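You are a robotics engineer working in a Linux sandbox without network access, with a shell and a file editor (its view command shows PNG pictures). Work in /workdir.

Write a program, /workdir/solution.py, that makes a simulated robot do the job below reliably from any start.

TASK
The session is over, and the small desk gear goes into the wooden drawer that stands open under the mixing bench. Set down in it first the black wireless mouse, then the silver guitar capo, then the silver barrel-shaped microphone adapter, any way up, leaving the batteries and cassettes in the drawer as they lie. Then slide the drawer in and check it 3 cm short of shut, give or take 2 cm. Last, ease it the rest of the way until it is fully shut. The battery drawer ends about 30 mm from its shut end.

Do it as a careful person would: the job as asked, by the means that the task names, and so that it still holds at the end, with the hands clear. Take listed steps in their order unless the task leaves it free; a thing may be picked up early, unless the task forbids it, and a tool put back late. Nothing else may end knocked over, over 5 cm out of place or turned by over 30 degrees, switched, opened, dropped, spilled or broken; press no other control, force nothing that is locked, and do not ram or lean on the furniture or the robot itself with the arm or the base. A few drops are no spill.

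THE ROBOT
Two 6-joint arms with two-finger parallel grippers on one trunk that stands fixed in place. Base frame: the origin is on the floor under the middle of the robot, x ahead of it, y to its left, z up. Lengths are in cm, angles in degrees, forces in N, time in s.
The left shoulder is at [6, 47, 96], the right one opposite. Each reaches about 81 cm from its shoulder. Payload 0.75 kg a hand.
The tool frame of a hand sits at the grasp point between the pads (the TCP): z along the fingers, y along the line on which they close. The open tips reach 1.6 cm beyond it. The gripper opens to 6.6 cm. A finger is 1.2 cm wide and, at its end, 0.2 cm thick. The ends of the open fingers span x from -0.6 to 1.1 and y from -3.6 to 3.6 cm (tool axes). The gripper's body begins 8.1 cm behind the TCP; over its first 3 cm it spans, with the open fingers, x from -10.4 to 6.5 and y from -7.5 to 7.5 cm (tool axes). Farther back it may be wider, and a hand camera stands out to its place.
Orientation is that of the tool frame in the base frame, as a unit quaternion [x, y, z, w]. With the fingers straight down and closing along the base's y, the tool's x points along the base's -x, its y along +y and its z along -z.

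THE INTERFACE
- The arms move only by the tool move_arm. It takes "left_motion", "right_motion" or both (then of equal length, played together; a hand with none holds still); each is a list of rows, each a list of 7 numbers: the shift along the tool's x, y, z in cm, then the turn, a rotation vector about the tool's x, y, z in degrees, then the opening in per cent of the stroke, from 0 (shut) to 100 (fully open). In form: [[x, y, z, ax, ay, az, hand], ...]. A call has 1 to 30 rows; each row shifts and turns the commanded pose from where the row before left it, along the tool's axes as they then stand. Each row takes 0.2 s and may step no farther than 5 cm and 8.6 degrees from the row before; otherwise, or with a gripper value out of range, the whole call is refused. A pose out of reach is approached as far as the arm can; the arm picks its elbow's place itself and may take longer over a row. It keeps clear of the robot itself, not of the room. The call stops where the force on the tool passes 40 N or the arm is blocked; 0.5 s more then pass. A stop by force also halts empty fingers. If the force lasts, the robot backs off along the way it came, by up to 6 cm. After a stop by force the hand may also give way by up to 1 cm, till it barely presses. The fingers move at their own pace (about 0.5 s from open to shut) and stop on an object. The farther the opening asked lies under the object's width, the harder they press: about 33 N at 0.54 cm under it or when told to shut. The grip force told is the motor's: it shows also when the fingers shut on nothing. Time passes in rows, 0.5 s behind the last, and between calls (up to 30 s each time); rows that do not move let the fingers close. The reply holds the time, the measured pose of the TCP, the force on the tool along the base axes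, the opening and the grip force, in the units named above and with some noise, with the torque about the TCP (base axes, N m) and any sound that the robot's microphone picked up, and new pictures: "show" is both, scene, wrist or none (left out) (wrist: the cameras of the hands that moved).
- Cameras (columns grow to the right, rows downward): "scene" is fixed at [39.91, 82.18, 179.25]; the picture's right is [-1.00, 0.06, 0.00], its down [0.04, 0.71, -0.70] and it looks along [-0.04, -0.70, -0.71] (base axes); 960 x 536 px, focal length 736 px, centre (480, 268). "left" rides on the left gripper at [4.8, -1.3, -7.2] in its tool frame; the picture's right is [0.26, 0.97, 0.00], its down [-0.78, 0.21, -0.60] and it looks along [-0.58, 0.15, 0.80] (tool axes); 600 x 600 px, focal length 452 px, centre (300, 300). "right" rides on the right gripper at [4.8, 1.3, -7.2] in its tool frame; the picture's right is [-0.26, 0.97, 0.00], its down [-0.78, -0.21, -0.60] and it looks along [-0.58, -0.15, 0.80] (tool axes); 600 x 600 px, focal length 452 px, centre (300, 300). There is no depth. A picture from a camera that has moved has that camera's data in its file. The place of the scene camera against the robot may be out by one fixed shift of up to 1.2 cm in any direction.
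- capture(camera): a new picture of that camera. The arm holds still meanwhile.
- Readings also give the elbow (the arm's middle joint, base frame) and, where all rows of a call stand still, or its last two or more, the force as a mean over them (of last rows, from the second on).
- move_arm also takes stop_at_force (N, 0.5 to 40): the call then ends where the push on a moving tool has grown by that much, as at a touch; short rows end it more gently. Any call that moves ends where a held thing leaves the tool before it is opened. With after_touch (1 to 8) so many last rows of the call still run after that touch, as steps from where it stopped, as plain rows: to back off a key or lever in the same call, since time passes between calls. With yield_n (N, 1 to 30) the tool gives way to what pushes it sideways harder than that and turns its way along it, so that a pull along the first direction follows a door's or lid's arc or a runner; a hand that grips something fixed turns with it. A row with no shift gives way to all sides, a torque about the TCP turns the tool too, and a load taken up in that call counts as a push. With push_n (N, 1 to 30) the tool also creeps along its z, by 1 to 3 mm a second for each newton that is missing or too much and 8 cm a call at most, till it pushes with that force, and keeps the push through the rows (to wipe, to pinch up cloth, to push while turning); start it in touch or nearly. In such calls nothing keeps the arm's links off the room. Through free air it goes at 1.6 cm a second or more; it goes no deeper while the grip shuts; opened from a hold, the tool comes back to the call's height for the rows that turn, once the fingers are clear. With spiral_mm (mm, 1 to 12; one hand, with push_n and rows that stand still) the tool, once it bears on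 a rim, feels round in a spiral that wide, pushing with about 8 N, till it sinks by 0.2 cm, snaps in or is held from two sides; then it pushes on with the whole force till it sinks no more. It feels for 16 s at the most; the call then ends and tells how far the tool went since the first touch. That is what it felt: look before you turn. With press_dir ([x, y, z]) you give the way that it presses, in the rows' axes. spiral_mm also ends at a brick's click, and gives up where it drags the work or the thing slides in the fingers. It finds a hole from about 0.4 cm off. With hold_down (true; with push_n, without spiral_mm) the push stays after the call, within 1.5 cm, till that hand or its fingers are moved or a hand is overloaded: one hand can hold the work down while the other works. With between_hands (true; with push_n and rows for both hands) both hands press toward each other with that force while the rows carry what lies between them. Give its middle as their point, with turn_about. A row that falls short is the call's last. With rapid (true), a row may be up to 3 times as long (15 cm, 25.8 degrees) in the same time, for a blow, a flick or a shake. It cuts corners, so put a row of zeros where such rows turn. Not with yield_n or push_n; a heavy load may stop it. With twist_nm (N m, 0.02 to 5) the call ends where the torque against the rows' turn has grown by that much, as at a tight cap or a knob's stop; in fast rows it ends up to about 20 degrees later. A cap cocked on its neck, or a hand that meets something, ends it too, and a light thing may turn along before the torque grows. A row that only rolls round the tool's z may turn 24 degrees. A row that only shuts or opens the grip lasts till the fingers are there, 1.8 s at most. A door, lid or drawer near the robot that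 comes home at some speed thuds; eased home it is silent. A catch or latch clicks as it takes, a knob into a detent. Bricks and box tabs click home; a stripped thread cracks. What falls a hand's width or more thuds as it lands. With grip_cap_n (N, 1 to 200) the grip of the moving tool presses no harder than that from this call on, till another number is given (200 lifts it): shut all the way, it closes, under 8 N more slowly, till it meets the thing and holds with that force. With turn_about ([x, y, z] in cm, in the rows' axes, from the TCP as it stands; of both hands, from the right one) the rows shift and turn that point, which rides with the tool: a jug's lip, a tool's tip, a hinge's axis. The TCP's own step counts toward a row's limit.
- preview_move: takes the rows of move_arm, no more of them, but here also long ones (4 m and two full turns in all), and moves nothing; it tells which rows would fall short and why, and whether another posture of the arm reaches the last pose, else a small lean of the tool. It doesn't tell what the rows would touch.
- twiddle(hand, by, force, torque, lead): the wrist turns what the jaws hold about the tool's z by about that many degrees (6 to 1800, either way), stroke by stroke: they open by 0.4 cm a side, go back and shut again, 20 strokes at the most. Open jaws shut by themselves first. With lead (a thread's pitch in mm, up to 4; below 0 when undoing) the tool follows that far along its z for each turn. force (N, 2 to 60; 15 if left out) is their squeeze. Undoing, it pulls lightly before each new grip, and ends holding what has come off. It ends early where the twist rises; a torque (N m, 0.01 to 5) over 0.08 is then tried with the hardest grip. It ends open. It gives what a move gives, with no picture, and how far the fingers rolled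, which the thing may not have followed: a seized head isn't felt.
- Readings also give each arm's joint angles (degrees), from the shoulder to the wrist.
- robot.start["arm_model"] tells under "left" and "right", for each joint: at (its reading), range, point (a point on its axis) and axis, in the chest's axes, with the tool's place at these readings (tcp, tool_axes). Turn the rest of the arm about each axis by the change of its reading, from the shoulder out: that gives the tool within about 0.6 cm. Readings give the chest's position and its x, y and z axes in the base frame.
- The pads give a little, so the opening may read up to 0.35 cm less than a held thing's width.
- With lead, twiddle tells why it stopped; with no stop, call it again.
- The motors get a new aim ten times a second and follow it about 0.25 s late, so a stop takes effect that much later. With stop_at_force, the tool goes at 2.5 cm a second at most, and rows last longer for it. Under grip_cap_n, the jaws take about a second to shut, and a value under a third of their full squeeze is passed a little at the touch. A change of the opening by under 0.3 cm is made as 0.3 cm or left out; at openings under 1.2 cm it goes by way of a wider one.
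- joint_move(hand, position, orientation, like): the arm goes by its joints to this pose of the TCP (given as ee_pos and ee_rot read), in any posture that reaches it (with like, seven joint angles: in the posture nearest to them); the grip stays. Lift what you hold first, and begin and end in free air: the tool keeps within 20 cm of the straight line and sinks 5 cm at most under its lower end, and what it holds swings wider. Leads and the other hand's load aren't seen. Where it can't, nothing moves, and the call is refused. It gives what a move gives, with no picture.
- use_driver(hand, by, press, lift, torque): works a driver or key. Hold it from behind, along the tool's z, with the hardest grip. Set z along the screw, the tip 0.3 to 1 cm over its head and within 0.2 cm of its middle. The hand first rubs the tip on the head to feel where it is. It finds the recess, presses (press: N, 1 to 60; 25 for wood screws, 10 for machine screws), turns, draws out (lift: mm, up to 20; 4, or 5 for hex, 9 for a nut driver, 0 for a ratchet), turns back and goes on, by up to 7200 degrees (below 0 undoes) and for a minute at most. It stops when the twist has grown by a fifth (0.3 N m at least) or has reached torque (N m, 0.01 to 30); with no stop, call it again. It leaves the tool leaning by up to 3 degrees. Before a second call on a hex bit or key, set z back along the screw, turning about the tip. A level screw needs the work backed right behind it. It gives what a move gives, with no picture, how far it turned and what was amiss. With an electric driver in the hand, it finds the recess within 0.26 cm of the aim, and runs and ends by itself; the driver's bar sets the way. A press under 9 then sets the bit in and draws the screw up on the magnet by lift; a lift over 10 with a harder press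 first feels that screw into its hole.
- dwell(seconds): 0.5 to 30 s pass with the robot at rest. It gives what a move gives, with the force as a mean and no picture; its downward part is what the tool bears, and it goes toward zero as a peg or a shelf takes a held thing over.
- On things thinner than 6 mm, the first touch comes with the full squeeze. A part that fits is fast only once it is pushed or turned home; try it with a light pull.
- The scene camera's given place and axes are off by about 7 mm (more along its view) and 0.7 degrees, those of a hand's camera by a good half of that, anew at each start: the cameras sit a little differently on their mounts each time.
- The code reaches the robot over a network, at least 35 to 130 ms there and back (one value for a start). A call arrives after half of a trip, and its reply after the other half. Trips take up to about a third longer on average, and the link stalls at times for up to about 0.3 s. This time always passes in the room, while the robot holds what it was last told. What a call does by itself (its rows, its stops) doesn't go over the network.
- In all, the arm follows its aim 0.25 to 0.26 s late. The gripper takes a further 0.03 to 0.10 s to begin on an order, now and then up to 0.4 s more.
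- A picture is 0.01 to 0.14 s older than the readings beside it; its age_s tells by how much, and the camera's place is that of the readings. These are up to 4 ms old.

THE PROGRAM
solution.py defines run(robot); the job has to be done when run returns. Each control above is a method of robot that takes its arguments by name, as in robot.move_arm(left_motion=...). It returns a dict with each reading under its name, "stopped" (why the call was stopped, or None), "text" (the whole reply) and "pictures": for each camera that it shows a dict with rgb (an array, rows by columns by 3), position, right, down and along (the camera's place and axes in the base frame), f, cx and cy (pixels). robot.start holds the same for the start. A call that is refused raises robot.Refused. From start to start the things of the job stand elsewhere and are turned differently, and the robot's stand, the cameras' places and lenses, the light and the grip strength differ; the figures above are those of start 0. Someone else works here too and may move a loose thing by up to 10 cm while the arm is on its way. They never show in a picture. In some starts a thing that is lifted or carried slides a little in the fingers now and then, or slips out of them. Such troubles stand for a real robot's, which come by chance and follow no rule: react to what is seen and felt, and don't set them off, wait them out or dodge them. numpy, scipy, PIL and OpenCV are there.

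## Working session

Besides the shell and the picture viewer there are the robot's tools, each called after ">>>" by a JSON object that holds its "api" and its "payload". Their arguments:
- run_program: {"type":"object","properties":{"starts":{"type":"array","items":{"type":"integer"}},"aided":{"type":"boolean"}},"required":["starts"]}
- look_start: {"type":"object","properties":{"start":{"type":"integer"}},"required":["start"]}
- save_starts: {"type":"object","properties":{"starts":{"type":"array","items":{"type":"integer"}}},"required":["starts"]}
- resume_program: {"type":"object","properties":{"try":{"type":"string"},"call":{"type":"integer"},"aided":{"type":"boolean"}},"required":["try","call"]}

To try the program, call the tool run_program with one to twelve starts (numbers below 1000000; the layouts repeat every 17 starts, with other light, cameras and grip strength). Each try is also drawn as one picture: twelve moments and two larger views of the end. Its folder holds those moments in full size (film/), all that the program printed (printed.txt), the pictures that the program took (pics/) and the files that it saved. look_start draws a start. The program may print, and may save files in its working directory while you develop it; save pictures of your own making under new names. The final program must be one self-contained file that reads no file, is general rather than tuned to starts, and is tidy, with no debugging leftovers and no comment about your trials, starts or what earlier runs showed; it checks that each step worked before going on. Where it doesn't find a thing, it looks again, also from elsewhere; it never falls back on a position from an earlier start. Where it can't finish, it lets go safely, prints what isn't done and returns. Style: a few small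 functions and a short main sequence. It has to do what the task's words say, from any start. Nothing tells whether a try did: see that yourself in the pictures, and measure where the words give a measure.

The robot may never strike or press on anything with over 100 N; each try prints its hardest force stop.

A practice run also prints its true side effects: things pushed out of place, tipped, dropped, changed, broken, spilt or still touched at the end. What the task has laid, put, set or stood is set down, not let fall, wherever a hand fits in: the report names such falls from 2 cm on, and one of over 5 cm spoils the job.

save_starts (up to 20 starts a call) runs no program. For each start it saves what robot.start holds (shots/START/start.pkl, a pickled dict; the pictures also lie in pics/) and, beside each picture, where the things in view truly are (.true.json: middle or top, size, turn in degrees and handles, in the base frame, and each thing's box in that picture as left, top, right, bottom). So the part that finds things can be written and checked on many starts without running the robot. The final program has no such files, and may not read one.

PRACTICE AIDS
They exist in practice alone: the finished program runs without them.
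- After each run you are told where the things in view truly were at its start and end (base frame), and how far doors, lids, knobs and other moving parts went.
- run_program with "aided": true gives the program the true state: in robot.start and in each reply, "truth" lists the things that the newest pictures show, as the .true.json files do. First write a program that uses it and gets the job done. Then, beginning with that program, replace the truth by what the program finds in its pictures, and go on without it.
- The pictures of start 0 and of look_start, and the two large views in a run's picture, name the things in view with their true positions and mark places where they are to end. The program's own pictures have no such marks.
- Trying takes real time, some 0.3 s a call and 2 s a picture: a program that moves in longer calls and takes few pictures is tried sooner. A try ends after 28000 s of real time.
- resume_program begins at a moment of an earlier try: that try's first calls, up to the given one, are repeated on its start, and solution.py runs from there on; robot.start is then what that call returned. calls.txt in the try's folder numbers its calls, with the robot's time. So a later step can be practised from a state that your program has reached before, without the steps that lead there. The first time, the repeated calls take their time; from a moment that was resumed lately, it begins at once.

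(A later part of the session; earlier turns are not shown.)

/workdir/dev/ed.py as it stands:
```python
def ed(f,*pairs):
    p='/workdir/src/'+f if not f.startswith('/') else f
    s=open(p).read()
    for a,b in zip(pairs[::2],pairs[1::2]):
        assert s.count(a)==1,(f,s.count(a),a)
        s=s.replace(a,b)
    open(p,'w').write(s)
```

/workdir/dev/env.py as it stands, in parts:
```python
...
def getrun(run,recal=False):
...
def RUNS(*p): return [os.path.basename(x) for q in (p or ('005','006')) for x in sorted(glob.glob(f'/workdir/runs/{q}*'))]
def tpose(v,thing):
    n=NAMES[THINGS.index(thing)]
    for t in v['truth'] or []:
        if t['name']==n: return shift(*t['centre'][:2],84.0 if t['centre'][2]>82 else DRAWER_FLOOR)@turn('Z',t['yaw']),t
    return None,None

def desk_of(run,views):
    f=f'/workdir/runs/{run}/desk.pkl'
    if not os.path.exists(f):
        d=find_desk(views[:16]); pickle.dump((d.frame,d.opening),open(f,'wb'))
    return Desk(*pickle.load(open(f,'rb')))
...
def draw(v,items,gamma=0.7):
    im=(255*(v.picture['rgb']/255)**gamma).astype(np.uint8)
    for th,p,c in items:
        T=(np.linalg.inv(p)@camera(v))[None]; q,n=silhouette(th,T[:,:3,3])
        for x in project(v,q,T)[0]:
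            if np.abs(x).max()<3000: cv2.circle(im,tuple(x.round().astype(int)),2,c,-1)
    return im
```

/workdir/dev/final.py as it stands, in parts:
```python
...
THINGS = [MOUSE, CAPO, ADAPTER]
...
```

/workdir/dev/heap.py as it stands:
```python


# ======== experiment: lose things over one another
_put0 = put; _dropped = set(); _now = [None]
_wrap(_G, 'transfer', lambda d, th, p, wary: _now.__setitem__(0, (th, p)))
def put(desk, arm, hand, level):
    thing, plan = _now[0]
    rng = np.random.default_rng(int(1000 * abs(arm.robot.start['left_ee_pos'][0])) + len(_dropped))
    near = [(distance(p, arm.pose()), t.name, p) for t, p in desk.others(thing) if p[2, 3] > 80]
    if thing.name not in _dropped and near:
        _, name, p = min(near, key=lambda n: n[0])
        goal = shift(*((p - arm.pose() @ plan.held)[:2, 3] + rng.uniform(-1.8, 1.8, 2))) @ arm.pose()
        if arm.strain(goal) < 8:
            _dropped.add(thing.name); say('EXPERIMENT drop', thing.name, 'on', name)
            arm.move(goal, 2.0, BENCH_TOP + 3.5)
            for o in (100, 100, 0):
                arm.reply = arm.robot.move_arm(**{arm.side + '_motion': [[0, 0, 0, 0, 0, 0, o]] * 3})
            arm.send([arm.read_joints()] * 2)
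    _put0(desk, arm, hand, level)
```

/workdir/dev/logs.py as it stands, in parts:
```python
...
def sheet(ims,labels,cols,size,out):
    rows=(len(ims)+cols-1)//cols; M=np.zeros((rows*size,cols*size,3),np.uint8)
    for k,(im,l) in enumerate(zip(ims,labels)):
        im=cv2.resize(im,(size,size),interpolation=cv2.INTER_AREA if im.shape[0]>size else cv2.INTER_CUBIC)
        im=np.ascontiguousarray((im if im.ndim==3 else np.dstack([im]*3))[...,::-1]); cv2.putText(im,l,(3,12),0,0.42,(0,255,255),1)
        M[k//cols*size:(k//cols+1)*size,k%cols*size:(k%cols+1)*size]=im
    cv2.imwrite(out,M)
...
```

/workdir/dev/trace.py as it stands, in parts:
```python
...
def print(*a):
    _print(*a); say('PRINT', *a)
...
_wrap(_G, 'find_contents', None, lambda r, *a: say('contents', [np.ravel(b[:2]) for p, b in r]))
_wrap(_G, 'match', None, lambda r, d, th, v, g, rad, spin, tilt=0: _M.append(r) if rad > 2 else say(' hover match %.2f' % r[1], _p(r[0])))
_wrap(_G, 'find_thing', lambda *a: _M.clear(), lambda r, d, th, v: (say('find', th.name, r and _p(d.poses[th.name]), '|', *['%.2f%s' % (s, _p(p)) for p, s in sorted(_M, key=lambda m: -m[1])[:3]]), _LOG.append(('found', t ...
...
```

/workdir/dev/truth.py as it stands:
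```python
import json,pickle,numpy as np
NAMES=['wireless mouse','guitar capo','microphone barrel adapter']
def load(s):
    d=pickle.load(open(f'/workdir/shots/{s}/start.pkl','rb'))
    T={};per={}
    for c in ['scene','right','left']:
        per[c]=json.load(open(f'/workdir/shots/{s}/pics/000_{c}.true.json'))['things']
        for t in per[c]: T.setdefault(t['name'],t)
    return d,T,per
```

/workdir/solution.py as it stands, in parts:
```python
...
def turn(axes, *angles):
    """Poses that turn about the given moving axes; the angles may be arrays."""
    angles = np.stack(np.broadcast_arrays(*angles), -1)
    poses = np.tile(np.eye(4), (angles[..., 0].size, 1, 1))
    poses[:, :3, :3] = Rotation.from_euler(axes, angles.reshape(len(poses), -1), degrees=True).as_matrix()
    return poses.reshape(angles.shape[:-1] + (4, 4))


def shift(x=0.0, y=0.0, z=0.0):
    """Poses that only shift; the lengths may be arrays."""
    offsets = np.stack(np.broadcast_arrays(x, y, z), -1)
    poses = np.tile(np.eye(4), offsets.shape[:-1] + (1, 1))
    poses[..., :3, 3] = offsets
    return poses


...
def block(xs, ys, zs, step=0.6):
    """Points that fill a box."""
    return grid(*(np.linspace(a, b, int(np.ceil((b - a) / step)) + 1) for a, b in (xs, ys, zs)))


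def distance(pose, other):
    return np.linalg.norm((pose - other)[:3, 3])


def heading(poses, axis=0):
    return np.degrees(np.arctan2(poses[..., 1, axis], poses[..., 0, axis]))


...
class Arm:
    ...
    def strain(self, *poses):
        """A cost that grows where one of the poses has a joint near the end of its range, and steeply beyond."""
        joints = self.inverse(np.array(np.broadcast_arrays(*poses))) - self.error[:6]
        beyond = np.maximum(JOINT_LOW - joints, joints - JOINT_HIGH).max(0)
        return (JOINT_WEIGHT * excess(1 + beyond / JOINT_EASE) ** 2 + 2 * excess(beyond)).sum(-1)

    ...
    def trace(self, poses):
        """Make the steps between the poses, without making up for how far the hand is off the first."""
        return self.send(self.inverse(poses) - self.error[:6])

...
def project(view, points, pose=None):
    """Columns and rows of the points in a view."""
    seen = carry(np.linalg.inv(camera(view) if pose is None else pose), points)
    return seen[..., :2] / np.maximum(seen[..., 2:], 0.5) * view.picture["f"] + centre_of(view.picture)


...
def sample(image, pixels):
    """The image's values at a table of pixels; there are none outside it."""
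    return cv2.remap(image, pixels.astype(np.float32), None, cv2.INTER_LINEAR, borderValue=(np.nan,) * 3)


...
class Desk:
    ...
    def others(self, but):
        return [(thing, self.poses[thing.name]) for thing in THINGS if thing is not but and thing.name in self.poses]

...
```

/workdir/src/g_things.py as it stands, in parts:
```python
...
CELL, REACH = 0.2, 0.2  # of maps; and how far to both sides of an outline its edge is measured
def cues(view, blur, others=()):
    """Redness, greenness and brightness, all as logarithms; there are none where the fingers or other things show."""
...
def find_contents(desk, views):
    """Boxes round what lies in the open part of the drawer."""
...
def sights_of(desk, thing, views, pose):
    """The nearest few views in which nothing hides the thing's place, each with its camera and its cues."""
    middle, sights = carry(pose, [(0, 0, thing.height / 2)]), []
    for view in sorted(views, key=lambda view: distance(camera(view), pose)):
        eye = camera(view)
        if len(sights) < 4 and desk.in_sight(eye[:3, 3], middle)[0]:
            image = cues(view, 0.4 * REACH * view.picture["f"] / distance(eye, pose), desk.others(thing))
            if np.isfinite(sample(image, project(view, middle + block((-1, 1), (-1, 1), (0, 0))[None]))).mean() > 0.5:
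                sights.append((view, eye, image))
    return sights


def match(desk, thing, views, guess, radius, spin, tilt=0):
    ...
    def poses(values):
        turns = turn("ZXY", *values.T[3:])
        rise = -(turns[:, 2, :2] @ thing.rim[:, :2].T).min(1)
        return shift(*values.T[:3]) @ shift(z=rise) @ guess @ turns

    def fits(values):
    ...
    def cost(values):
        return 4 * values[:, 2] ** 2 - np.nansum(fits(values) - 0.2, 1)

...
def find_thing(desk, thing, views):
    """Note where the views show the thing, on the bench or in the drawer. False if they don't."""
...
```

```bash
cd /workdir; python - <<'E'
import sys; sys.path.insert(0,'dev')
from ed import ed
ed('g_things.py','''    """The nearest few views in which nothing hides the thing's place, each with its camera and its cues."""''',
'''    """The nearest few views that show the thing's place, each with its camera and its cues."""''',
'''            image = cues(view, 0.4 * REACH * view.picture["f"] / distance(eye, pose), desk.others(thing))
            if np.isfinite(sample(image, project(view, middle + block((-1, 1), (-1, 1), (0, 0))[None]))).mean() > 0.5:
                sights.append((view, eye, image))
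''','''            blur = 0.4 * REACH * view.picture["f"] / distance(eye, pose)
            patch = project(view, middle + block((-1, 1), (-1, 1), (0, 0))[None])
            if np.isfinite(sample(cues(view, blur), patch)).mean() > 0.5:
                sights.append((view, eye, cues(view, blur, desk.others(thing))))
''')
E
python dev/r5.py | cut -c1-250; dev/build.sh; cat dev/heap.py >> solution.py
```

```text
[{'name': 'guitar capo', 'centre': [59.1, -16.3, 85.9], 'size': [6.7, 6.0, 1.2], 'yaw': 13.0, 'tilt': 23, 'foot_top_z': [84.0, 87.7]}, {'name': 'microphone barrel adapter', 'centre': [56.9, -17.9, 84.9], 'size': [7.0, 1.8, 1.8], 'yaw': -124.0, 'tilt'
look1 True (58.3 -15.6 85.5 h14 t25) 2s | flat 0.51(58.3 -15.7 83.9 h14 t0) 0.51(58.3 -15.7 84.0 h14 t0) | tilt 0.64(58.3 -15.6 85.2 h14 t25) 0.59(58.4 -15.6 85.0 h11 t25) 0.53(57.2 -14.8 86.0 h-6 t30f) 0.53(57.1 -14.8 86.1 h-5 t30f)
look1 True (58.4 -15.6 85.5 h14 t25) 2s | flat 0.51(58.3 -15.7 84.0 h14 t0) 0.51(58.2 -15.7 84.1 h14 t0) | tilt 0.63(58.4 -15.6 85.1 h14 t25) 0.63(58.2 -15.7 85.3 h13 t25) 0.53(57.2 -14.7 86.0 h-5 t28f) 0.53(57.2 -14.7 86.0 h-6 t28f)
look2 True (58.3 -15.6 85.6 h15 t25) 2s | flat 0.55(58.5 -15.7 83.6 h15 t0) 0.55(58.5 -15.7 83.7 h15 t0) | tilt 0.60(58.3 -15.6 85.2 h15 t25) 0.59(58.3 -15.7 85.2 h14 t25) 0.48(59.5 -14.4 84.2 h-97 t4f) 0.47(59.5 -15.6 84.7 h-95 t10f)
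look2 True (58.3 -15.7 85.5 h14 t25) 2s | flat 0.55(58.5 -15.7 83.7 h16 t0) 0.55(58.5 -15.7 83.7 h14 t0) | tilt 0.60(58.3 -15.7 85.1 h14 t25) 0.60(58.3 -15.7 85.2 h15 t25) 0.47(59.4 -15.7 84.9 h-97 t13f) 0.46(59.3 -15.7 84.9 h-95 t10f)
survey False (58.0 -15.0 84.0 h10 t0) 3s | flat 0.41(58.3 -15.8 84.0 h14 t0) 0.39(58.4 -15.7 84.0 h15 t0) | tilt 0.52(58.5 -15.6 85.1 h14 t24)
survey False (58.0 -15.0 84.0 h10 t0) 3s | flat 0.40(58.2 -15.7 84.1 h12 t0) 0.39(58.3 -16.0 84.1 h16 t0) | tilt
survey2 False (58.0 -15.0 84.0 h10 t0) 3s | flat 0.42(58.0 -15.7 84.2 h14 t0) 0.40(58.4 -15.7 84.0 h16 t0) | tilt 0.54(58.2 -15.7 85.3 h14 t25) 0.51(58.4 -15.7 85.2 h16 t25)
survey2 False (58.0 -15.0 84.0 h10 t0) 3s | flat 0.43(58.3 -15.7 84.0 h16 t0) 0.41(58.4 -15.7 84.0 h16 t0) | tilt 0.54(58.3 -15.6 85.2 h15 t25) 0.53(58.4 -15.6 85.1 h16 t25)
1171 solution.py
```

>>> {"api": "run_program", "payload": {"starts": [87,95,98,101], "aided": true}}

```text
start 87: the program ran to its end; ended at 521 s after 250 calls; force stops 0; side effects: none; picture: runs/018_start87/film.png
truly, at the start (base frame, cm): wireless mouse middle [59.4, 16.9, 85.5], turned -87.0 degrees; battery drawer tray top [49.8, 12.0, 71.6], turned -90.0 degrees; guitar capo middle [68.5, 16.7, 84.6], turned -97.0 degrees; microphone barrel adapter middle [60.1, -7.8, 84.9], turned 156.0 degrees; battery drawer middle [44.0, 12.0, 73.6], slid to 22.0 (shut 0.0, open 30.0); rechargeable cell middle [34.8, 27.8, 72.3], turned -94.0 degrees; rechargeable cell middle [38.2, 28.2, 72.3], turned -101.0 degrees; rechargeable cell middle [37.9, 21.2, 72.3], turned -81.0 degrees; rechargeable cell middle [34.7, 21.3, 72.3], turned -90.0 degrees; rechargeable cell middle [41.4, 28.0, 72.3], turned -85.0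 degrees; rechargeable cell middle [41.5, 21.3, 72.3], turned -94.0 degrees; rechargeable cell middle [44.7, 27.9, 72.3], turned -81.0 degrees; rechargeable cell middle [44.4, 21.2, 72.3], turned -99.0 degrees; rechargeable cell middle [34.5, 13.8, 72.3], turned -81.0 degrees; rechargeable cell middle [37.9, 14.3, 72.3], turned -81.0 degrees; rechargeable cell middle [47.8, 27.8, 72.3], turned -82.0 degrees
truly, at the end (base frame, cm): battery drawer middle [66.0, 12.0, 73.6], slid to -0.0 (shut 0.0, open 30.0); arranger keyboard octave two g key middle [38.1, -50.3, 74.3], turned to -0.0 degrees (shut 0.0, open 3.0); arranger keyboard octave two a key middle [38.1, -52.5, 74.3], turned to -0.0 degrees (shut 0.0, open 3.0); arranger keyboard octave two f key middle [38.7, -47.9, 74.3], turned to -0.0 degrees (shut 0.0, open 3.0); arranger keyboard octave two g sharp key middle [41.7, -51.4, 75.2], turned to -0.0 degrees (shut 0.0, open 3.0); arranger keyboard octave two f sharp key middle [41.7, -49.2, 75.2], turned to -0.0 degrees (shut 0.0, open 3.0); arranger keyboard octave two a sharp key middle [41.7, -53.7, 75.2], turned to -0.0 degrees (shut 0.0, open 3.0); arranger keyboard octave two b key middle [38.7, -54.9, 74.3], turned to -0.0 degrees (shut 0.0, open 3.0); mini keyboard octave three f key middle [43.6, -65.7, 79.3], turned to -0.0 degrees (shut 0.0, open 3.0); arranger keyboard octave two e key middle [38.7, -46.0, 74.3], turned to -0.0 degrees (shut 0.0, open 3.0); arranger keyboard octave three c key middle [38.7, -56.9, 74.3], turned to -0.0 degrees (shut 0.0, open 3.0); arranger keyboard octave two d key middle [38.1, -43.6, 74.3], turned to -0.0 degrees (shut 0.0, open 3.0); arranger keyboard octave two d sharp key middle [41.7, -44.7, 75.2], turned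 to -0.0 degrees (shut 0.0, open 3.0); arranger keyboard octave three d key middle [38.1, -59.2, 74.3], turned to -0.0 degrees (shut 0.0, open 3.0); mini keyboard octave three f sharp key middle [45.5, -66.7, 80.1], turned to -0.0 degrees (shut 0.0, open 3.0); arranger keyboard octave three c sharp key middle [41.7, -58.1, 75.2], turned to -0.0 degrees (shut 0.0, open 3.0)
truly, parts that move: battery drawer slides from 0 (shut) to 300 (open) mm: 220 at the start, -0 to 220 on the way, -0 at the end; arranger keyboard pitch bend lever turns from 0 (shut) to 42 (open) degrees: -0 at the start, -0 to -0 on the way, -0 at the end; recorder record button slides from 0 (shut) to 3 (open) mm: -0 at the start, -0 to -0 on the way, -0 at the end; arranger keyboard octave two g key turns from 0 (shut) to 3 (open) degrees: -0 at the start, -0 to -0 on the way, -0 at the end; arranger keyboard octave two a key turns from 0 (shut) to 3 (open) degrees: -0 at the start, -0 to -0 on the way, -0 at the end; arranger keyboard octave two f key turns from 0 (shut) to 3 (open) degrees: -0 at the start, -0 to -0 on the way, -0 at the end; arranger keyboard octave two f sharp key turns from 0 (shut) to 3 (open) degrees: -0 at the start, -0 to -0 on the way, -0 at the end; arranger keyboard octave two g sharp key turns from 0 (shut) to 3 (open) degrees: -0 at the start, -0 to -0 on the way, -0 at the end
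mouse: set down in the drawer
capo: set down in the drawer
adapter: set down in the drawer
drawer: halted 3.4 cm short of shut
drawer: shut

start 95: the program ran to its end; ended at 596 s after 276 calls; force stops 0; side effects: none; picture: runs/018_start95/film.png
truly, at the start (base frame, cm): wireless mouse middle [61.5, 23.8, 85.5], turned -150.0 degrees; battery drawer tray top [49.8, -3.0, 71.6], turned -90.0 degrees; guitar capo middle [66.0, -14.0, 84.6], turned -17.0 degrees; microphone barrel adapter middle [57.0, -17.6, 84.9], turned -122.0 degrees; battery drawer middle [44.0, -3.0, 73.6], slid to 22.0 (shut 0.0, open 30.0); rechargeable cell middle [34.5, -1.2, 72.3], turned -81.0 degrees; rechargeable cell middle [37.9, -0.7, 72.3], turned -81.0 degrees; rechargeable cell middle [41.0, -1.0, 72.3], turned -93.0 degrees; rechargeable cell middle [44.2, -0.7, 72.3], turned -83.0 degrees; rechargeable cell middle [47.2, -1.2, 72.3], turned -85.0 degrees; rechargeable cell middle [34.7, 6.3, 72.3], turned -90.0 degrees; rechargeable cell middle [37.9, 6.2, 72.3], turned -81.0 degrees; rechargeable cell middle [41.5, 6.3, 72.3], turned -94.0 degrees; rechargeable cell middle [44.4, 6.2, 72.3], turned -99.0 degrees; cassette middle [55.9, -15.0, 72.1], turned -88.0 degrees; rechargeable cell middle [47.9, 5.7, 72.3], turned -97.0 degrees
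truly, at the end (base frame, cm): wireless mouse middle [64.6, -10.3, 73.1], turned -155.0 degrees; guitar capo middle [64.5, -19.4, 72.2], turned -80.0 degrees; microphone barrel adapter middle [58.5, -15.7, 72.5], turned -81.0 degrees; battery drawer middle [66.0, -3.0, 73.6], slid to -0.0 (shut 0.0, open 30.0); arranger keyboard pitch bend lever middle [39.0, -50.0, 74.1], turned to -0.0 degrees (shut 0.0, open 42.0); arranger keyboard octave two c key middle [38.7, -56.2, 74.3], turned to -0.0 degrees (shut 0.0, open 3.0); arranger keyboard octave two c sharp key middle [41.7, -57.5, 75.2], turned to -0.0 degrees (shut 0.0, open 3.0); arranger keyboard octave two d key middle [38.1, -58.6, 74.3], turned to -0.0 degrees (shut 0.0, open 3.0); arranger keyboard octave two d sharp key middle [41.7, -59.7, 75.2], turned to -0.0 degrees (shut 0.0, open 3.0); arranger keyboard octave two e key middle [38.7, -61.0, 74.3], turned to -0.0 degrees (shut 0.0, open 3.0); arranger keyboard octave two f key middle [38.7, -62.9, 74.3], turned to -0.0 degrees (shut 0.0, open 3.0); arranger keyboard octave two f sharp key middle [41.7, -64.2, 75.2], turned to -0.0 degrees (shut 0.0, open 3.0); arranger keyboard octave two g key middle [38.1, -65.3, 74.3], turned to -0.0 degrees (shut 0.0, open 3.0); arranger keyboard octave two g sharp key middle [41.7, -66.4, 75.2], turned to -0.0 degrees (shut 0.0, open 3.0); keyboard volume knob middle [53.0, -46.0, 77.4], turned to 135.0 degrees (shut 0.0, open 270.0); arranger keyboard octave two a key middle [38.1, -67.5, 74.3], turned to -0.0 degrees (shut 0.0, open 3.0)
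truly, parts that move: battery drawer slides from 0 (shut) to 300 (open) mm: 220 at the start, -0 to 220 on the way, -0 at the end; arranger keyboard pitch bend lever turns from 0 (shut) to 42 (open) degrees: -0 at the start, -0 to -0 on the way, -0 at the end; arranger keyboard octave two c key turns from 0 (shut) to 3 (open) degrees: -0 at the start, -0 to -0 on the way, -0 at the end; arranger keyboard octave two d key turns from 0 (shut) to 3 (open) degrees: -0 at the start, -0 to -0 on the way, -0 at the end; arranger keyboard octave two c sharp key turns from 0 (shut) to 3 (open) degrees: -0 at the start, -0 to -0 on the way, -0 at the end; arranger keyboard octave two d sharp key turns from 0 (shut) to 3 (open) degrees: -0 at the start, -0 to -0 on the way, -0 at the end; arranger keyboard octave two e key turns from 0 (shut) to 3 (open) degrees: -0 at the start, -0 to -0 on the way, -0 at the end; arranger keyboard octave two f key turns from 0 (shut) to 3 (open) degrees: -0 at the start, -0 to -0 on the way, -0 at the end
mouse: set down in the drawer
capo: it slipped out of the fingers; looking again
capo: set down in the drawer
adapter: set down in the drawer
drawer: halted 2.3 cm short of shut
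drawer: shut

start 98: the program ran to its end; ended at 605 s after 288 calls; force stops 4, the hardest at 40 N; side effects: none; picture: runs/018_start98/film.png
truly, at the start (base frame, cm): wireless mouse middle [61.7, 3.6, 85.5], turned -161.0 degrees; battery drawer tray top [54.8, -3.0, 71.6], turned -90.0 degrees; guitar capo middle [58.7, -6.9, 84.6], turned -6.0 degrees; microphone barrel adapter middle [61.7, -23.5, 84.9], turned 58.0 degrees; battery drawer middle [49.0, -3.0, 73.6], slid to 22.0 (shut 0.0, open 30.0); rechargeable cell middle [39.8, 12.7, 72.3], turned -94.0 degrees; rechargeable cell middle [39.7, 6.3, 72.3], turned -90.0 degrees; rechargeable cell middle [43.2, 13.2, 72.3], turned -101.0 degrees; rechargeable cell middle [42.9, 6.2, 72.3], turned -81.0 degrees; rechargeable cell middle [46.4, 13.0, 72.3], turned -85.0 degrees; rechargeable cell middle [46.5, 6.3, 72.3], turned -94.0 degrees; rechargeable cell middle [39.5, -1.2, 72.3], turned -81.0 degrees; rechargeable cell middle [42.9, -0.7, 72.3], turned -81.0 degrees; rechargeable cell middle [49.7, 12.9, 72.3], turned -81.0 degrees; rechargeable cell middle [49.4, 6.2, 72.3], turned -99.0 degrees; rechargeable cell middle [46.0, -1.0, 72.3], turned -93.0 degrees
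truly, at the end (base frame, cm): wireless mouse middle [70.3, -11.0, 73.1], turned -167.0 degrees; guitar capo middle [62.8, -13.1, 72.2], turned 180.0 degrees; microphone barrel adapter middle [70.2, -19.8, 72.5], turned -4.0 degrees; battery drawer middle [71.0, -3.0, 73.6], slid to -0.0 (shut 0.0, open 30.0); arranger keyboard pitch bend lever middle [44.0, -50.0, 74.1], turned to -0.0 degrees (shut 0.0, open 42.0); arranger keyboard octave two c key middle [43.7, -56.2, 74.3], turned to -0.0 degrees (shut 0.0, open 3.0); arranger keyboard octave two d key middle [43.1, -58.6, 74.3], turned to -0.0 degrees (shut 0.0, open 3.0); arranger keyboard octave two c sharp key middle [46.7, -57.5, 75.2], turned to -0.0 degrees (shut 0.0, open 3.0); arranger keyboard octave two e key middle [43.7, -61.0, 74.3], turned to -0.0 degrees (shut 0.0, open 3.0); arranger keyboard octave two d sharp key middle [46.7, -59.7, 75.2], turned to -0.0 degrees (shut 0.0, open 3.0); arranger keyboard octave two f key middle [43.7, -62.9, 74.3], turned to -0.0 degrees (shut 0.0, open 3.0); arranger keyboard octave two g key middle [43.1, -65.3, 74.3], turned to -0.0 degrees (shut 0.0, open 3.0); arranger keyboard octave two f sharp key middle [46.7, -64.2, 75.2], turned to -0.0 degrees (shut 0.0, open 3.0); arranger keyboard octave two a key middle [43.1, -67.6, 74.3], turned to -0.0 degrees (shut 0.0, open 3.0); arranger keyboard octave two g sharp key middle [46.7, -66.4, 75.2], turned to -0.0 degrees (shut 0.0, open 3.0); arranger keyboard octave two a sharp key middle [46.7, -68.7, 75.2], turned to -0.0 degrees (shut 0.0, open 3.0)
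truly, parts that move: battery drawer slides from 0 (shut) to 300 (open) mm: 220 at the start, -0 to 220 on the way, -0 at the end; arranger keyboard pitch bend lever turns from 0 (shut) to 42 (open) degrees: -0 at the start, -0 to -0 on the way, -0 at the end; arranger keyboard octave two c key turns from 0 (shut) to 3 (open) degrees: -0 at the start, -0 to -0 on the way, -0 at the end; arranger keyboard octave two d key turns from 0 (shut) to 3 (open) degrees: -0 at the start, -0 to -0 on the way, -0 at the end; arranger keyboard octave two c sharp key turns from 0 (shut) to 3 (open) degrees: -0 at the start, -0 to -0 on the way, -0 at the end; arranger keyboard octave two e key turns from 0 (shut) to 3 (open) degrees: -0 at the start, -0 to -0 on the way, -0 at the end; arranger keyboard octave two d sharp key turns from 0 (shut) to 3 (open) degrees: -0 at the start, -0 to -0 on the way, -0 at the end; arranger keyboard octave two f key turns from 0 (shut) to 3 (open) degrees: -0 at the start, -0 to -0 on the way, -0 at the end
mouse: set down in the drawer
capo: it slipped out of the fingers; looking again
capo: set down in the drawer
adapter: set down in the drawer
drawer: halted 3.4 cm short of shut
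drawer: shut

start 101: the program ran to its end; ended at 590 s after 282 calls; force stops 0; side effects: none; picture: runs/018_start101/film.png
truly, at the start (base frame, cm): wireless mouse middle [58.8, 2.1, 85.5], turned -93.0 degrees; battery drawer tray top [49.8, -18.0, 71.6], turned -90.0 degrees; guitar capo middle [56.9, -29.5, 84.6], turned -65.0 degrees; microphone barrel adapter middle [65.7, -18.5, 84.9], turned 39.0 degrees; battery drawer middle [44.0, -18.0, 73.6], slid to 22.0 (shut 0.0, open 30.0); adapter drawer middle [66.1, 72.0, 73.6], slid to 0.0 (shut 0.0, open 30.0); rechargeable cell middle [78.5, 72.5, 84.7], turned -98.0 degrees; rechargeable cell middle [34.5, -16.2, 72.3], turned -81.0 degrees; rechargeable cell middle [37.8, -15.7, 72.3], turned -81.0 degrees
truly, at the end (base frame, cm): battery drawer middle [66.0, -18.0, 73.6], slid to -0.0 (shut 0.0, open 30.0); arranger keyboard pitch bend lever middle [39.0, -65.0, 74.1], turned to -0.0 degrees (shut 0.0, open 42.0); keyboard volume knob middle [53.0, -61.0, 77.4], turned to 135.0 degrees (shut 0.0, open 270.0); arranger keyboard octave two c key middle [38.7, -71.2, 74.3], turned to -0.0 degrees (shut 0.0, open 3.0); arranger keyboard octave two c sharp key middle [41.7, -72.5, 75.2], turned to -0.0 degrees (shut 0.0, open 3.0); arranger keyboard octave two d key middle [38.1, -73.6, 74.3], turned to -0.0 degrees (shut 0.0, open 3.0); arranger keyboard record button middle [53.0, -67.5, 76.9], slid to -0.0 (shut 0.0, open 0.3); arranger keyboard octave two d sharp key middle [41.7, -74.7, 75.2], turned to -0.0 degrees (shut 0.0, open 3.0); arranger keyboard octave two e key middle [38.7, -76.0, 74.3], turned to -0.0 degrees (shut 0.0, open 3.0); arranger keyboard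 octave two f key middle [38.7, -77.9, 74.3], turned to -0.0 degrees (shut 0.0, open 3.0); arranger keyboard power button middle [60.0, -61.0, 76.9], slid to -0.0 (shut 0.0, open 0.3)
truly, parts that move: battery drawer slides from 0 (shut) to 300 (open) mm: 220 at the start, -0 to 220 on the way, -0 at the end; adapter drawer slides from 0 (shut) to 300 (open) mm: 0 at the start, 0 to 0 on the way, 0 at the end; arranger keyboard pitch bend lever turns from 0 (shut) to 42 (open) degrees: -0 at the start, -0 to -0 on the way, -0 at the end; arranger keyboard octave two c key turns from 0 (shut) to 3 (open) degrees: -0 at the start, -0 to -0 on the way, -0 at the end; arranger keyboard octave two c sharp key turns from 0 (shut) to 3 (open) degrees: -0 at the start, -0 to -0 on the way, -0 at the end; arranger keyboard octave two d key turns from 0 (shut) to 3 (open) degrees: -0 at the start, -0 to -0 on the way, -0 at the end; arranger keyboard octave two d sharp key turns from 0 (shut) to 3 (open) degrees: -0 at the start, -0 to -0 on the way, -0 at the end; arranger keyboard octave two e key turns from 0 (shut) to 3 (open) degrees: -0 at the start, -0 to -0 on the way, -0 at the end
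mouse: it slipped out of the fingers; looking again
mouse: set down in the drawer
capo: set down in the drawer
adapter: set down in the drawer
drawer: halted 2.4 cm short of shut
drawer: shut
```

```bash
cd /workdir; cat > dev/r6.py <<'E'
import sys; sys.path.insert(0,'dev')
from env import *
ims,lab=[],[]
for name in RUNS(*sys.argv[1:]):
    arms,views,V,fr=getrun(name)
    L=pickle.load(open(f'runs/{name}/log.pkl','rb')); n=0; on=False
    for e in L[1:]:
        if e[0]=='capture': n+=1
        if e[0]=='say' and e[1].startswith('EXPERIMENT'): print(name,e[1]); on=True
        if on and e[0]=='say' and e[1].split()[0] in('find','transfer','hover','width','PRINT','STOP','feel'):
            print('   ',e[1][:190]); on='set down' not in e[1]
        if on and e[0]=='found' and e[2][e[1]][2,3]>80:
            th=[t for t in THINGS if t.name==e[1]][0]; t=tpose(V[n-1],th)[1]; print('    TRUE',t and (t['centre'],t['yaw'],t['tilt']))
            for v in views[n-2:n]:
                p=e[2][e[1]]; im=draw(v,[(th,p,(0,255,0))]); c=project(v,[p[:3,3]])[0]
                ims.append(cv2.getRectSubPix(im,(340,340),(float(c[0]),float(c[1])))); lab.append(name[4:]+' '+e[1])
sheet(ims,lab,6,220,'dev/m1.png')
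E
python dev/r6.py 018
```

```text
018_start101 EXPERIMENT drop mouse on adapter
    PRINT mouse: it slipped out of the fingers; looking again
     hover match 0.77 (63.5 -16.5 85.1 81 tilt 27)
     hover match 0.76 (63.5 -16.5 85.2 78 tilt 28)
    find mouse (63.5 -16.5 85.6 81 tilt 27) | 0.71(64.5 -15.9 84.5 81) 0.69(64.4 -16.2 84.8 79) 0.22(70.9 -20.2 84.0 -132)
    TRUE ([63.7, -15.4, 86.5], -99.0, 14)
     hover match 0.77 (63.5 -16.4 85.1 -104 tilt 25)
     hover match 0.76 (63.4 -16.5 85.3 77 tilt 29)
    find mouse (63.5 -16.4 85.7 -104 tilt 25) | 0.70(64.4 -15.9 84.4 -98) 0.70(64.4 -15.9 84.4 82) 0.31(67.8 -17.4 83.9 -134)
    TRUE ([63.7, -15.4, 86.5], -99.0, 14)
    transfer mouse right  cost 8.7 [-13.  53. -15.] w 5.5 6.6 -> (43.8 -26.2 71.8 -137 tilt 3) [-48.  36.   1.] wary
     hover match 0.68 (62.6 -16.1 85.9 -111 tilt 25)
     feel [-0.01  0.16 -0.81] [1.  4.1 0.1] w 6.55
     width 5.46 23.8
     feel [0.17 0.12 0.02] [-0.4  3.3  5.5] w 5.46
    find mouse (44.1 -26.1 71.6 46) | 0.55(44.1 -26.1 71.0 46) 0.55(44.2 -26.1 71.0 46) 0.33(35.7 -39.9 72.0 -98)
    PRINT mouse: set down in the drawer
018_start95 EXPERIMENT drop capo on adapter
    PRINT capo: it slipped out of the fingers; looking again
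     hover match 0.65 (59.6 -18.4 85.3 9 tilt 23)
     hover match 0.60 (61.3 -17.2 83.9 -99 flipped tilt 9)
     hover match 0.65 (59.7 -18.4 85.2 9 tilt 23)
     hover match 0.60 (61.2 -17.1 84.0 -99 flipped tilt 8)
    find capo (59.6 -18.4 85.5 9 tilt 23) | 0.63(60.3 -18.9 83.2 7) 0.63(60.2 -18.9 83.3 7) 0.59(61.3 -17.1 83.8 -99 flipped)
    TRUE ([60.4, -19.1, 85.7], 10.0, 21)
    transfer capo right  cost 8.6 [175. -13.  -9.] w 4.8 6.6 -> (42.2 -18.4 72.6 -89) [ 97. -37. -14.] wary
     hover match 0.64 (60.0 -18.3 85.0 10 tilt 23)
     feel [ 0.04  0.   -0.24] [5.9 3.8 6.3] w 6.59
     width 4.97 32.0
     feel [ 0.07  0.09 -0.11] [ 7.9 19.2  3.8] w 4.94
    find capo (42.4 -19.0 71.6 -79) | 0.81(42.4 -19.0 71.3 -79) 0.81(42.4 -19.0 71.3 -80) 0.54(41.9 -19.5 71.6 14 flipped)
    PRINT capo: set down in the drawer
018_start98 EXPERIMENT drop capo on adapter
       STOP stopped in row 9 (ri  the force on the tool passed its limit at 40 N (the re bend 41.5
    PRINT capo: it slipped out of the fingers; looking again
     hover match 0.59 (64.1 -21.6 85.2 -2 tilt 25)
     hover match 0.52 (63.3 -20.7 86.5 -24 flipped tilt 34)
     hover match 0.60 (64.2 -21.6 85.1 -3 tilt 25)
     hover match 0.54 (64.3 -21.3 85.0 -14 flipped tilt 26)
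    find capo (64.2 -21.6 85.4 -3 tilt 25) | 0.56(64.1 -21.5 83.9 -6 flipped) 0.55(64.1 -21.6 83.9 -5 flipped) 0.54(64.2 -21.5 83.8 -3)
    TRUE ([64.6, -21.7, 85.8], -4.0, 22)
    transfer capo right  cost 8.3 [-2. 22.  0.] w 4.8 6.6 -> (41.2 -13.1 72.7 -180 tilt 18) [-180.   29.   -0.] wary
     hover match 0.64 (64.1 -21.7 85.2 -4 tilt 25)
     feel [-0.1  -0.03 -0.84] [-1.   0.5 -2.7] w 6.55
     width 4.68 29.3
     feel [ 0.09  0.14 -0.41] [15.4 11.1  3.5] w 4.68
    find capo (40.8 -12.9 71.6 180) | 0.89(40.8 -12.9 71.5 180) 0.89(40.8 -12.9 71.5 -180) 0.60(40.3 -12.5 71.6 -90 flipped)
    PRINT capo: set down in the drawer
```

View /workdir/dev/m1.png

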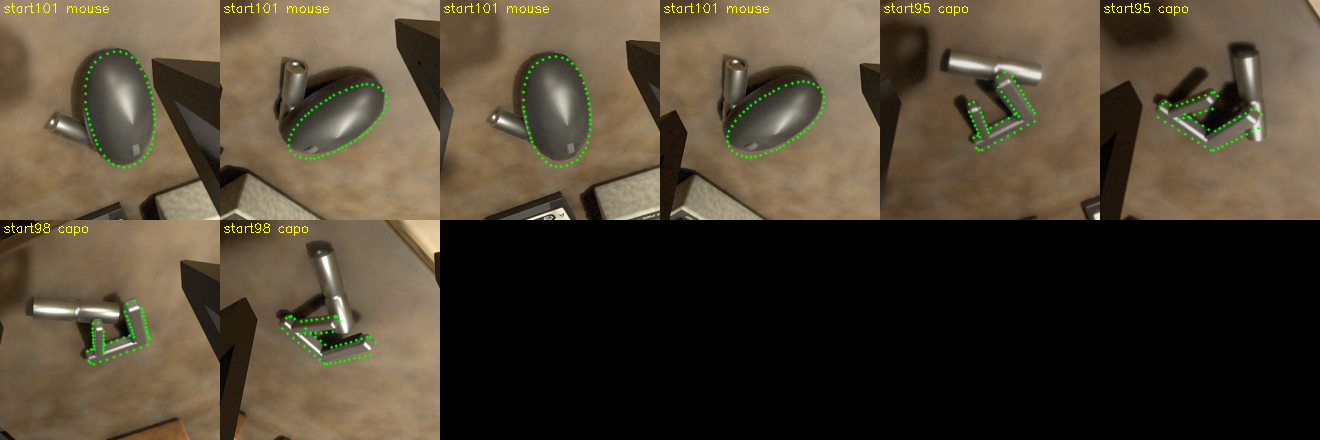

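```bash
cd /workdir; python - <<'E'
import sys; sys.path.insert(0,'dev')
from ed import ed
ed('g_things.py','''        return 4 * values[:, 2] ** 2 - np.nansum(fits(values) - 0.2, 1)''',
'''        return ((values[:, [2, 4, 5]] / (0.5, 13, 13)) ** 2).sum(1) - np.nansum(fits(values) - 0.2, 1)''')
ed('/workdir/dev/trace.py',"_M.append(r) if rad > 2 else","_M.append(r) if rad > 1.3 else")
ed('/workdir/dev/heap.py',"""        if arm.strain(goal) < 8:
""","""        c = shift(*(goal @ plan.held)[:3, 3]); ways = c @ turn('Z', np.arange(-60, 61, 10)) @ np.linalg.inv(c) @ goal
        goal = ways[arm.strain(ways).argmin()]
        if arm.strain(goal) < 12:
""")
E
cat > dev/r7.py <<'E'
import sys; sys.path.insert(0,'dev')
from env import *
def P(p): return '(%.1f %.1f %.1f h%.0f t%.0f%s)'%(*p[:3,3],heading(p),np.degrees(np.arccos(min(p[2,2],1))),'f' if np.linalg.det(p)<0 else '')
for name in RUNS(*sys.argv[1:]):
    arms,views,V,fr=getrun(name); desk=desk_of(name,views); desk.contents=find_contents(desk,views[:16])
    L=pickle.load(open(f'runs/{name}/log.pkl','rb')); n=0; on=False
    for e in L[1:]:
        if e[0]=='capture': n+=1
        if e[0]=='say' and e[1].startswith('EXPERIMENT'): on=True
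        if on and e[0]=='say' and 'set down' in e[1]: on=False
        if on and e[0]=='found' and e[2][e[1]][2,3]>80 and V[n-1]['tag'].startswith('look at'):
            th=[t for t in THINGS if t.name==e[1]][0]; t=tpose(V[n-1],th)[1]
            for rep in range(2):
                desk.poses=dict(e[2]); M=[]; m0=match_near
                def spy(*a): r=m0(*a); M.append(r); return r
                find_thing.__globals__['match_near']=spy; ok=find_thing(desk,th,views[n-2:n]); find_thing.__globals__['match_near']=m0
                print(name,th.name,ok,P(desk.poses[th.name]),'true',t and (t['centre'],t['yaw'],t['tilt']),*['%.2f%s'%(s,P(p)) for p,s in sorted(M,key=lambda m:-m[1])][:3])
E
python dev/r7.py 018; python dev/r5.py | cut -c1-200 | sed -n 2,5p; dev/build.sh; cat dev/heap.py >> solution.py
```

```text
018_start101 mouse True (64.0 -16.3 85.1 h-100 t19) true ([63.7, -15.4, 86.5], -99.0, 14) 0.76(64.0 -16.3 84.9 h-100 t19) 0.75(63.9 -16.0 84.7 h82 t13) 0.22(66.0 -22.1 83.7 h-179 t0)
018_start101 mouse True (63.8 -16.2 85.2 h-98 t16) true ([63.7, -15.4, 86.5], -99.0, 14) 0.76(63.8 -16.2 84.9 h-98 t16) 0.75(63.9 -16.0 84.7 h-98 t13) 0.22(65.6 -22.2 84.1 h1 t0)
018_start101 mouse True (64.2 -16.1 84.8 h78 t11) true ([63.7, -15.4, 86.5], -99.0, 14) 0.74(64.2 -16.1 84.7 h78 t11) 0.74(64.0 -16.2 84.9 h-102 t13) 0.31(67.8 -17.4 83.9 h46 t0)
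018_start101 mouse True (63.7 -16.4 85.5 h78 t22) true ([63.7, -15.4, 86.5], -99.0, 14) 0.76(63.7 -16.4 85.0 h78 t22) 0.76(63.8 -16.3 84.9 h-102 t20) 0.31(67.8 -17.4 83.9 h45 t0)
018_start95 capo True (59.6 -18.4 85.5 h9 t22) true ([60.4, -19.1, 85.7], 10.0, 21) 0.65(59.6 -18.4 85.2 h9 t22) 0.64(59.7 -18.4 85.2 h9 t21) 0.60(61.3 -17.1 83.8 h-99 t7f)
018_start95 capo True (59.7 -18.4 85.4 h10 t22) true ([60.4, -19.1, 85.7], 10.0, 21) 0.65(59.7 -18.4 85.2 h10 t22) 0.65(59.6 -18.4 85.2 h9 t22) 0.60(61.2 -17.1 84.0 h-99 t8f)
018_start98 capo True (64.2 -21.5 85.4 h-2 t24) true ([64.6, -21.7, 85.8], -4.0, 22) 0.60(64.2 -21.5 85.0 h-2 t24) 0.60(64.3 -21.5 84.9 h-3 t24) 0.57(64.3 -21.5 83.7 h-7 t1f)
018_start98 capo True (64.2 -21.5 85.4 h-3 t24) true ([64.6, -21.7, 85.8], -4.0, 22) 0.60(64.2 -21.5 85.0 h-3 t24) 0.60(64.2 -21.5 85.1 h-3 t24) 0.57(64.3 -21.5 83.7 h-7 t1f)
look1 True (58.3 -15.6 85.5 h14 t25) 2s | flat 0.51(58.3 -15.7 83.9 h14 t0) 0.51(58.3 -15.7 84.0 h14 t0) | tilt 0.64(58.3 -15.6 85.2 h14 t25) 0.55(58.1 -15.7 85.0 h12 t18) 0.44(58.4 -15.6 83.7 h12 t1f
look1 True (58.3 -15.6 85.5 h14 t25) 2s | flat 0.51(58.3 -15.7 84.0 h14 t0) 0.51(58.2 -15.7 84.1 h14 t0) | tilt 0.64(58.3 -15.6 85.2 h14 t25) 0.58(58.0 -15.9 85.7 h13 t25) 0.43(58.4 -15.6 83.9 h13 t0f
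look2 True (58.1 -15.8 85.5 h13 t25) 2s | flat 0.55(58.5 -15.7 83.6 h15 t0) 0.55(58.5 -15.7 83.7 h15 t0) | tilt 0.60(58.1 -15.8 85.4 h13 t25) 0.55(58.4 -15.7 83.7 h15 t2) 0.48(59.5 -14.4 84.2 h-97 t2f
look2 True (58.3 -15.7 85.5 h16 t25) 2s | flat 0.55(58.5 -15.7 83.7 h16 t0) 0.55(58.5 -15.7 83.7 h14 t0) | tilt 0.60(58.3 -15.7 85.2 h16 t25) 0.55(58.4 -15.7 83.8 h16 t3) 0.48(59.6 -14.3 84.2 h-96 t1f
1171 solution.py
```

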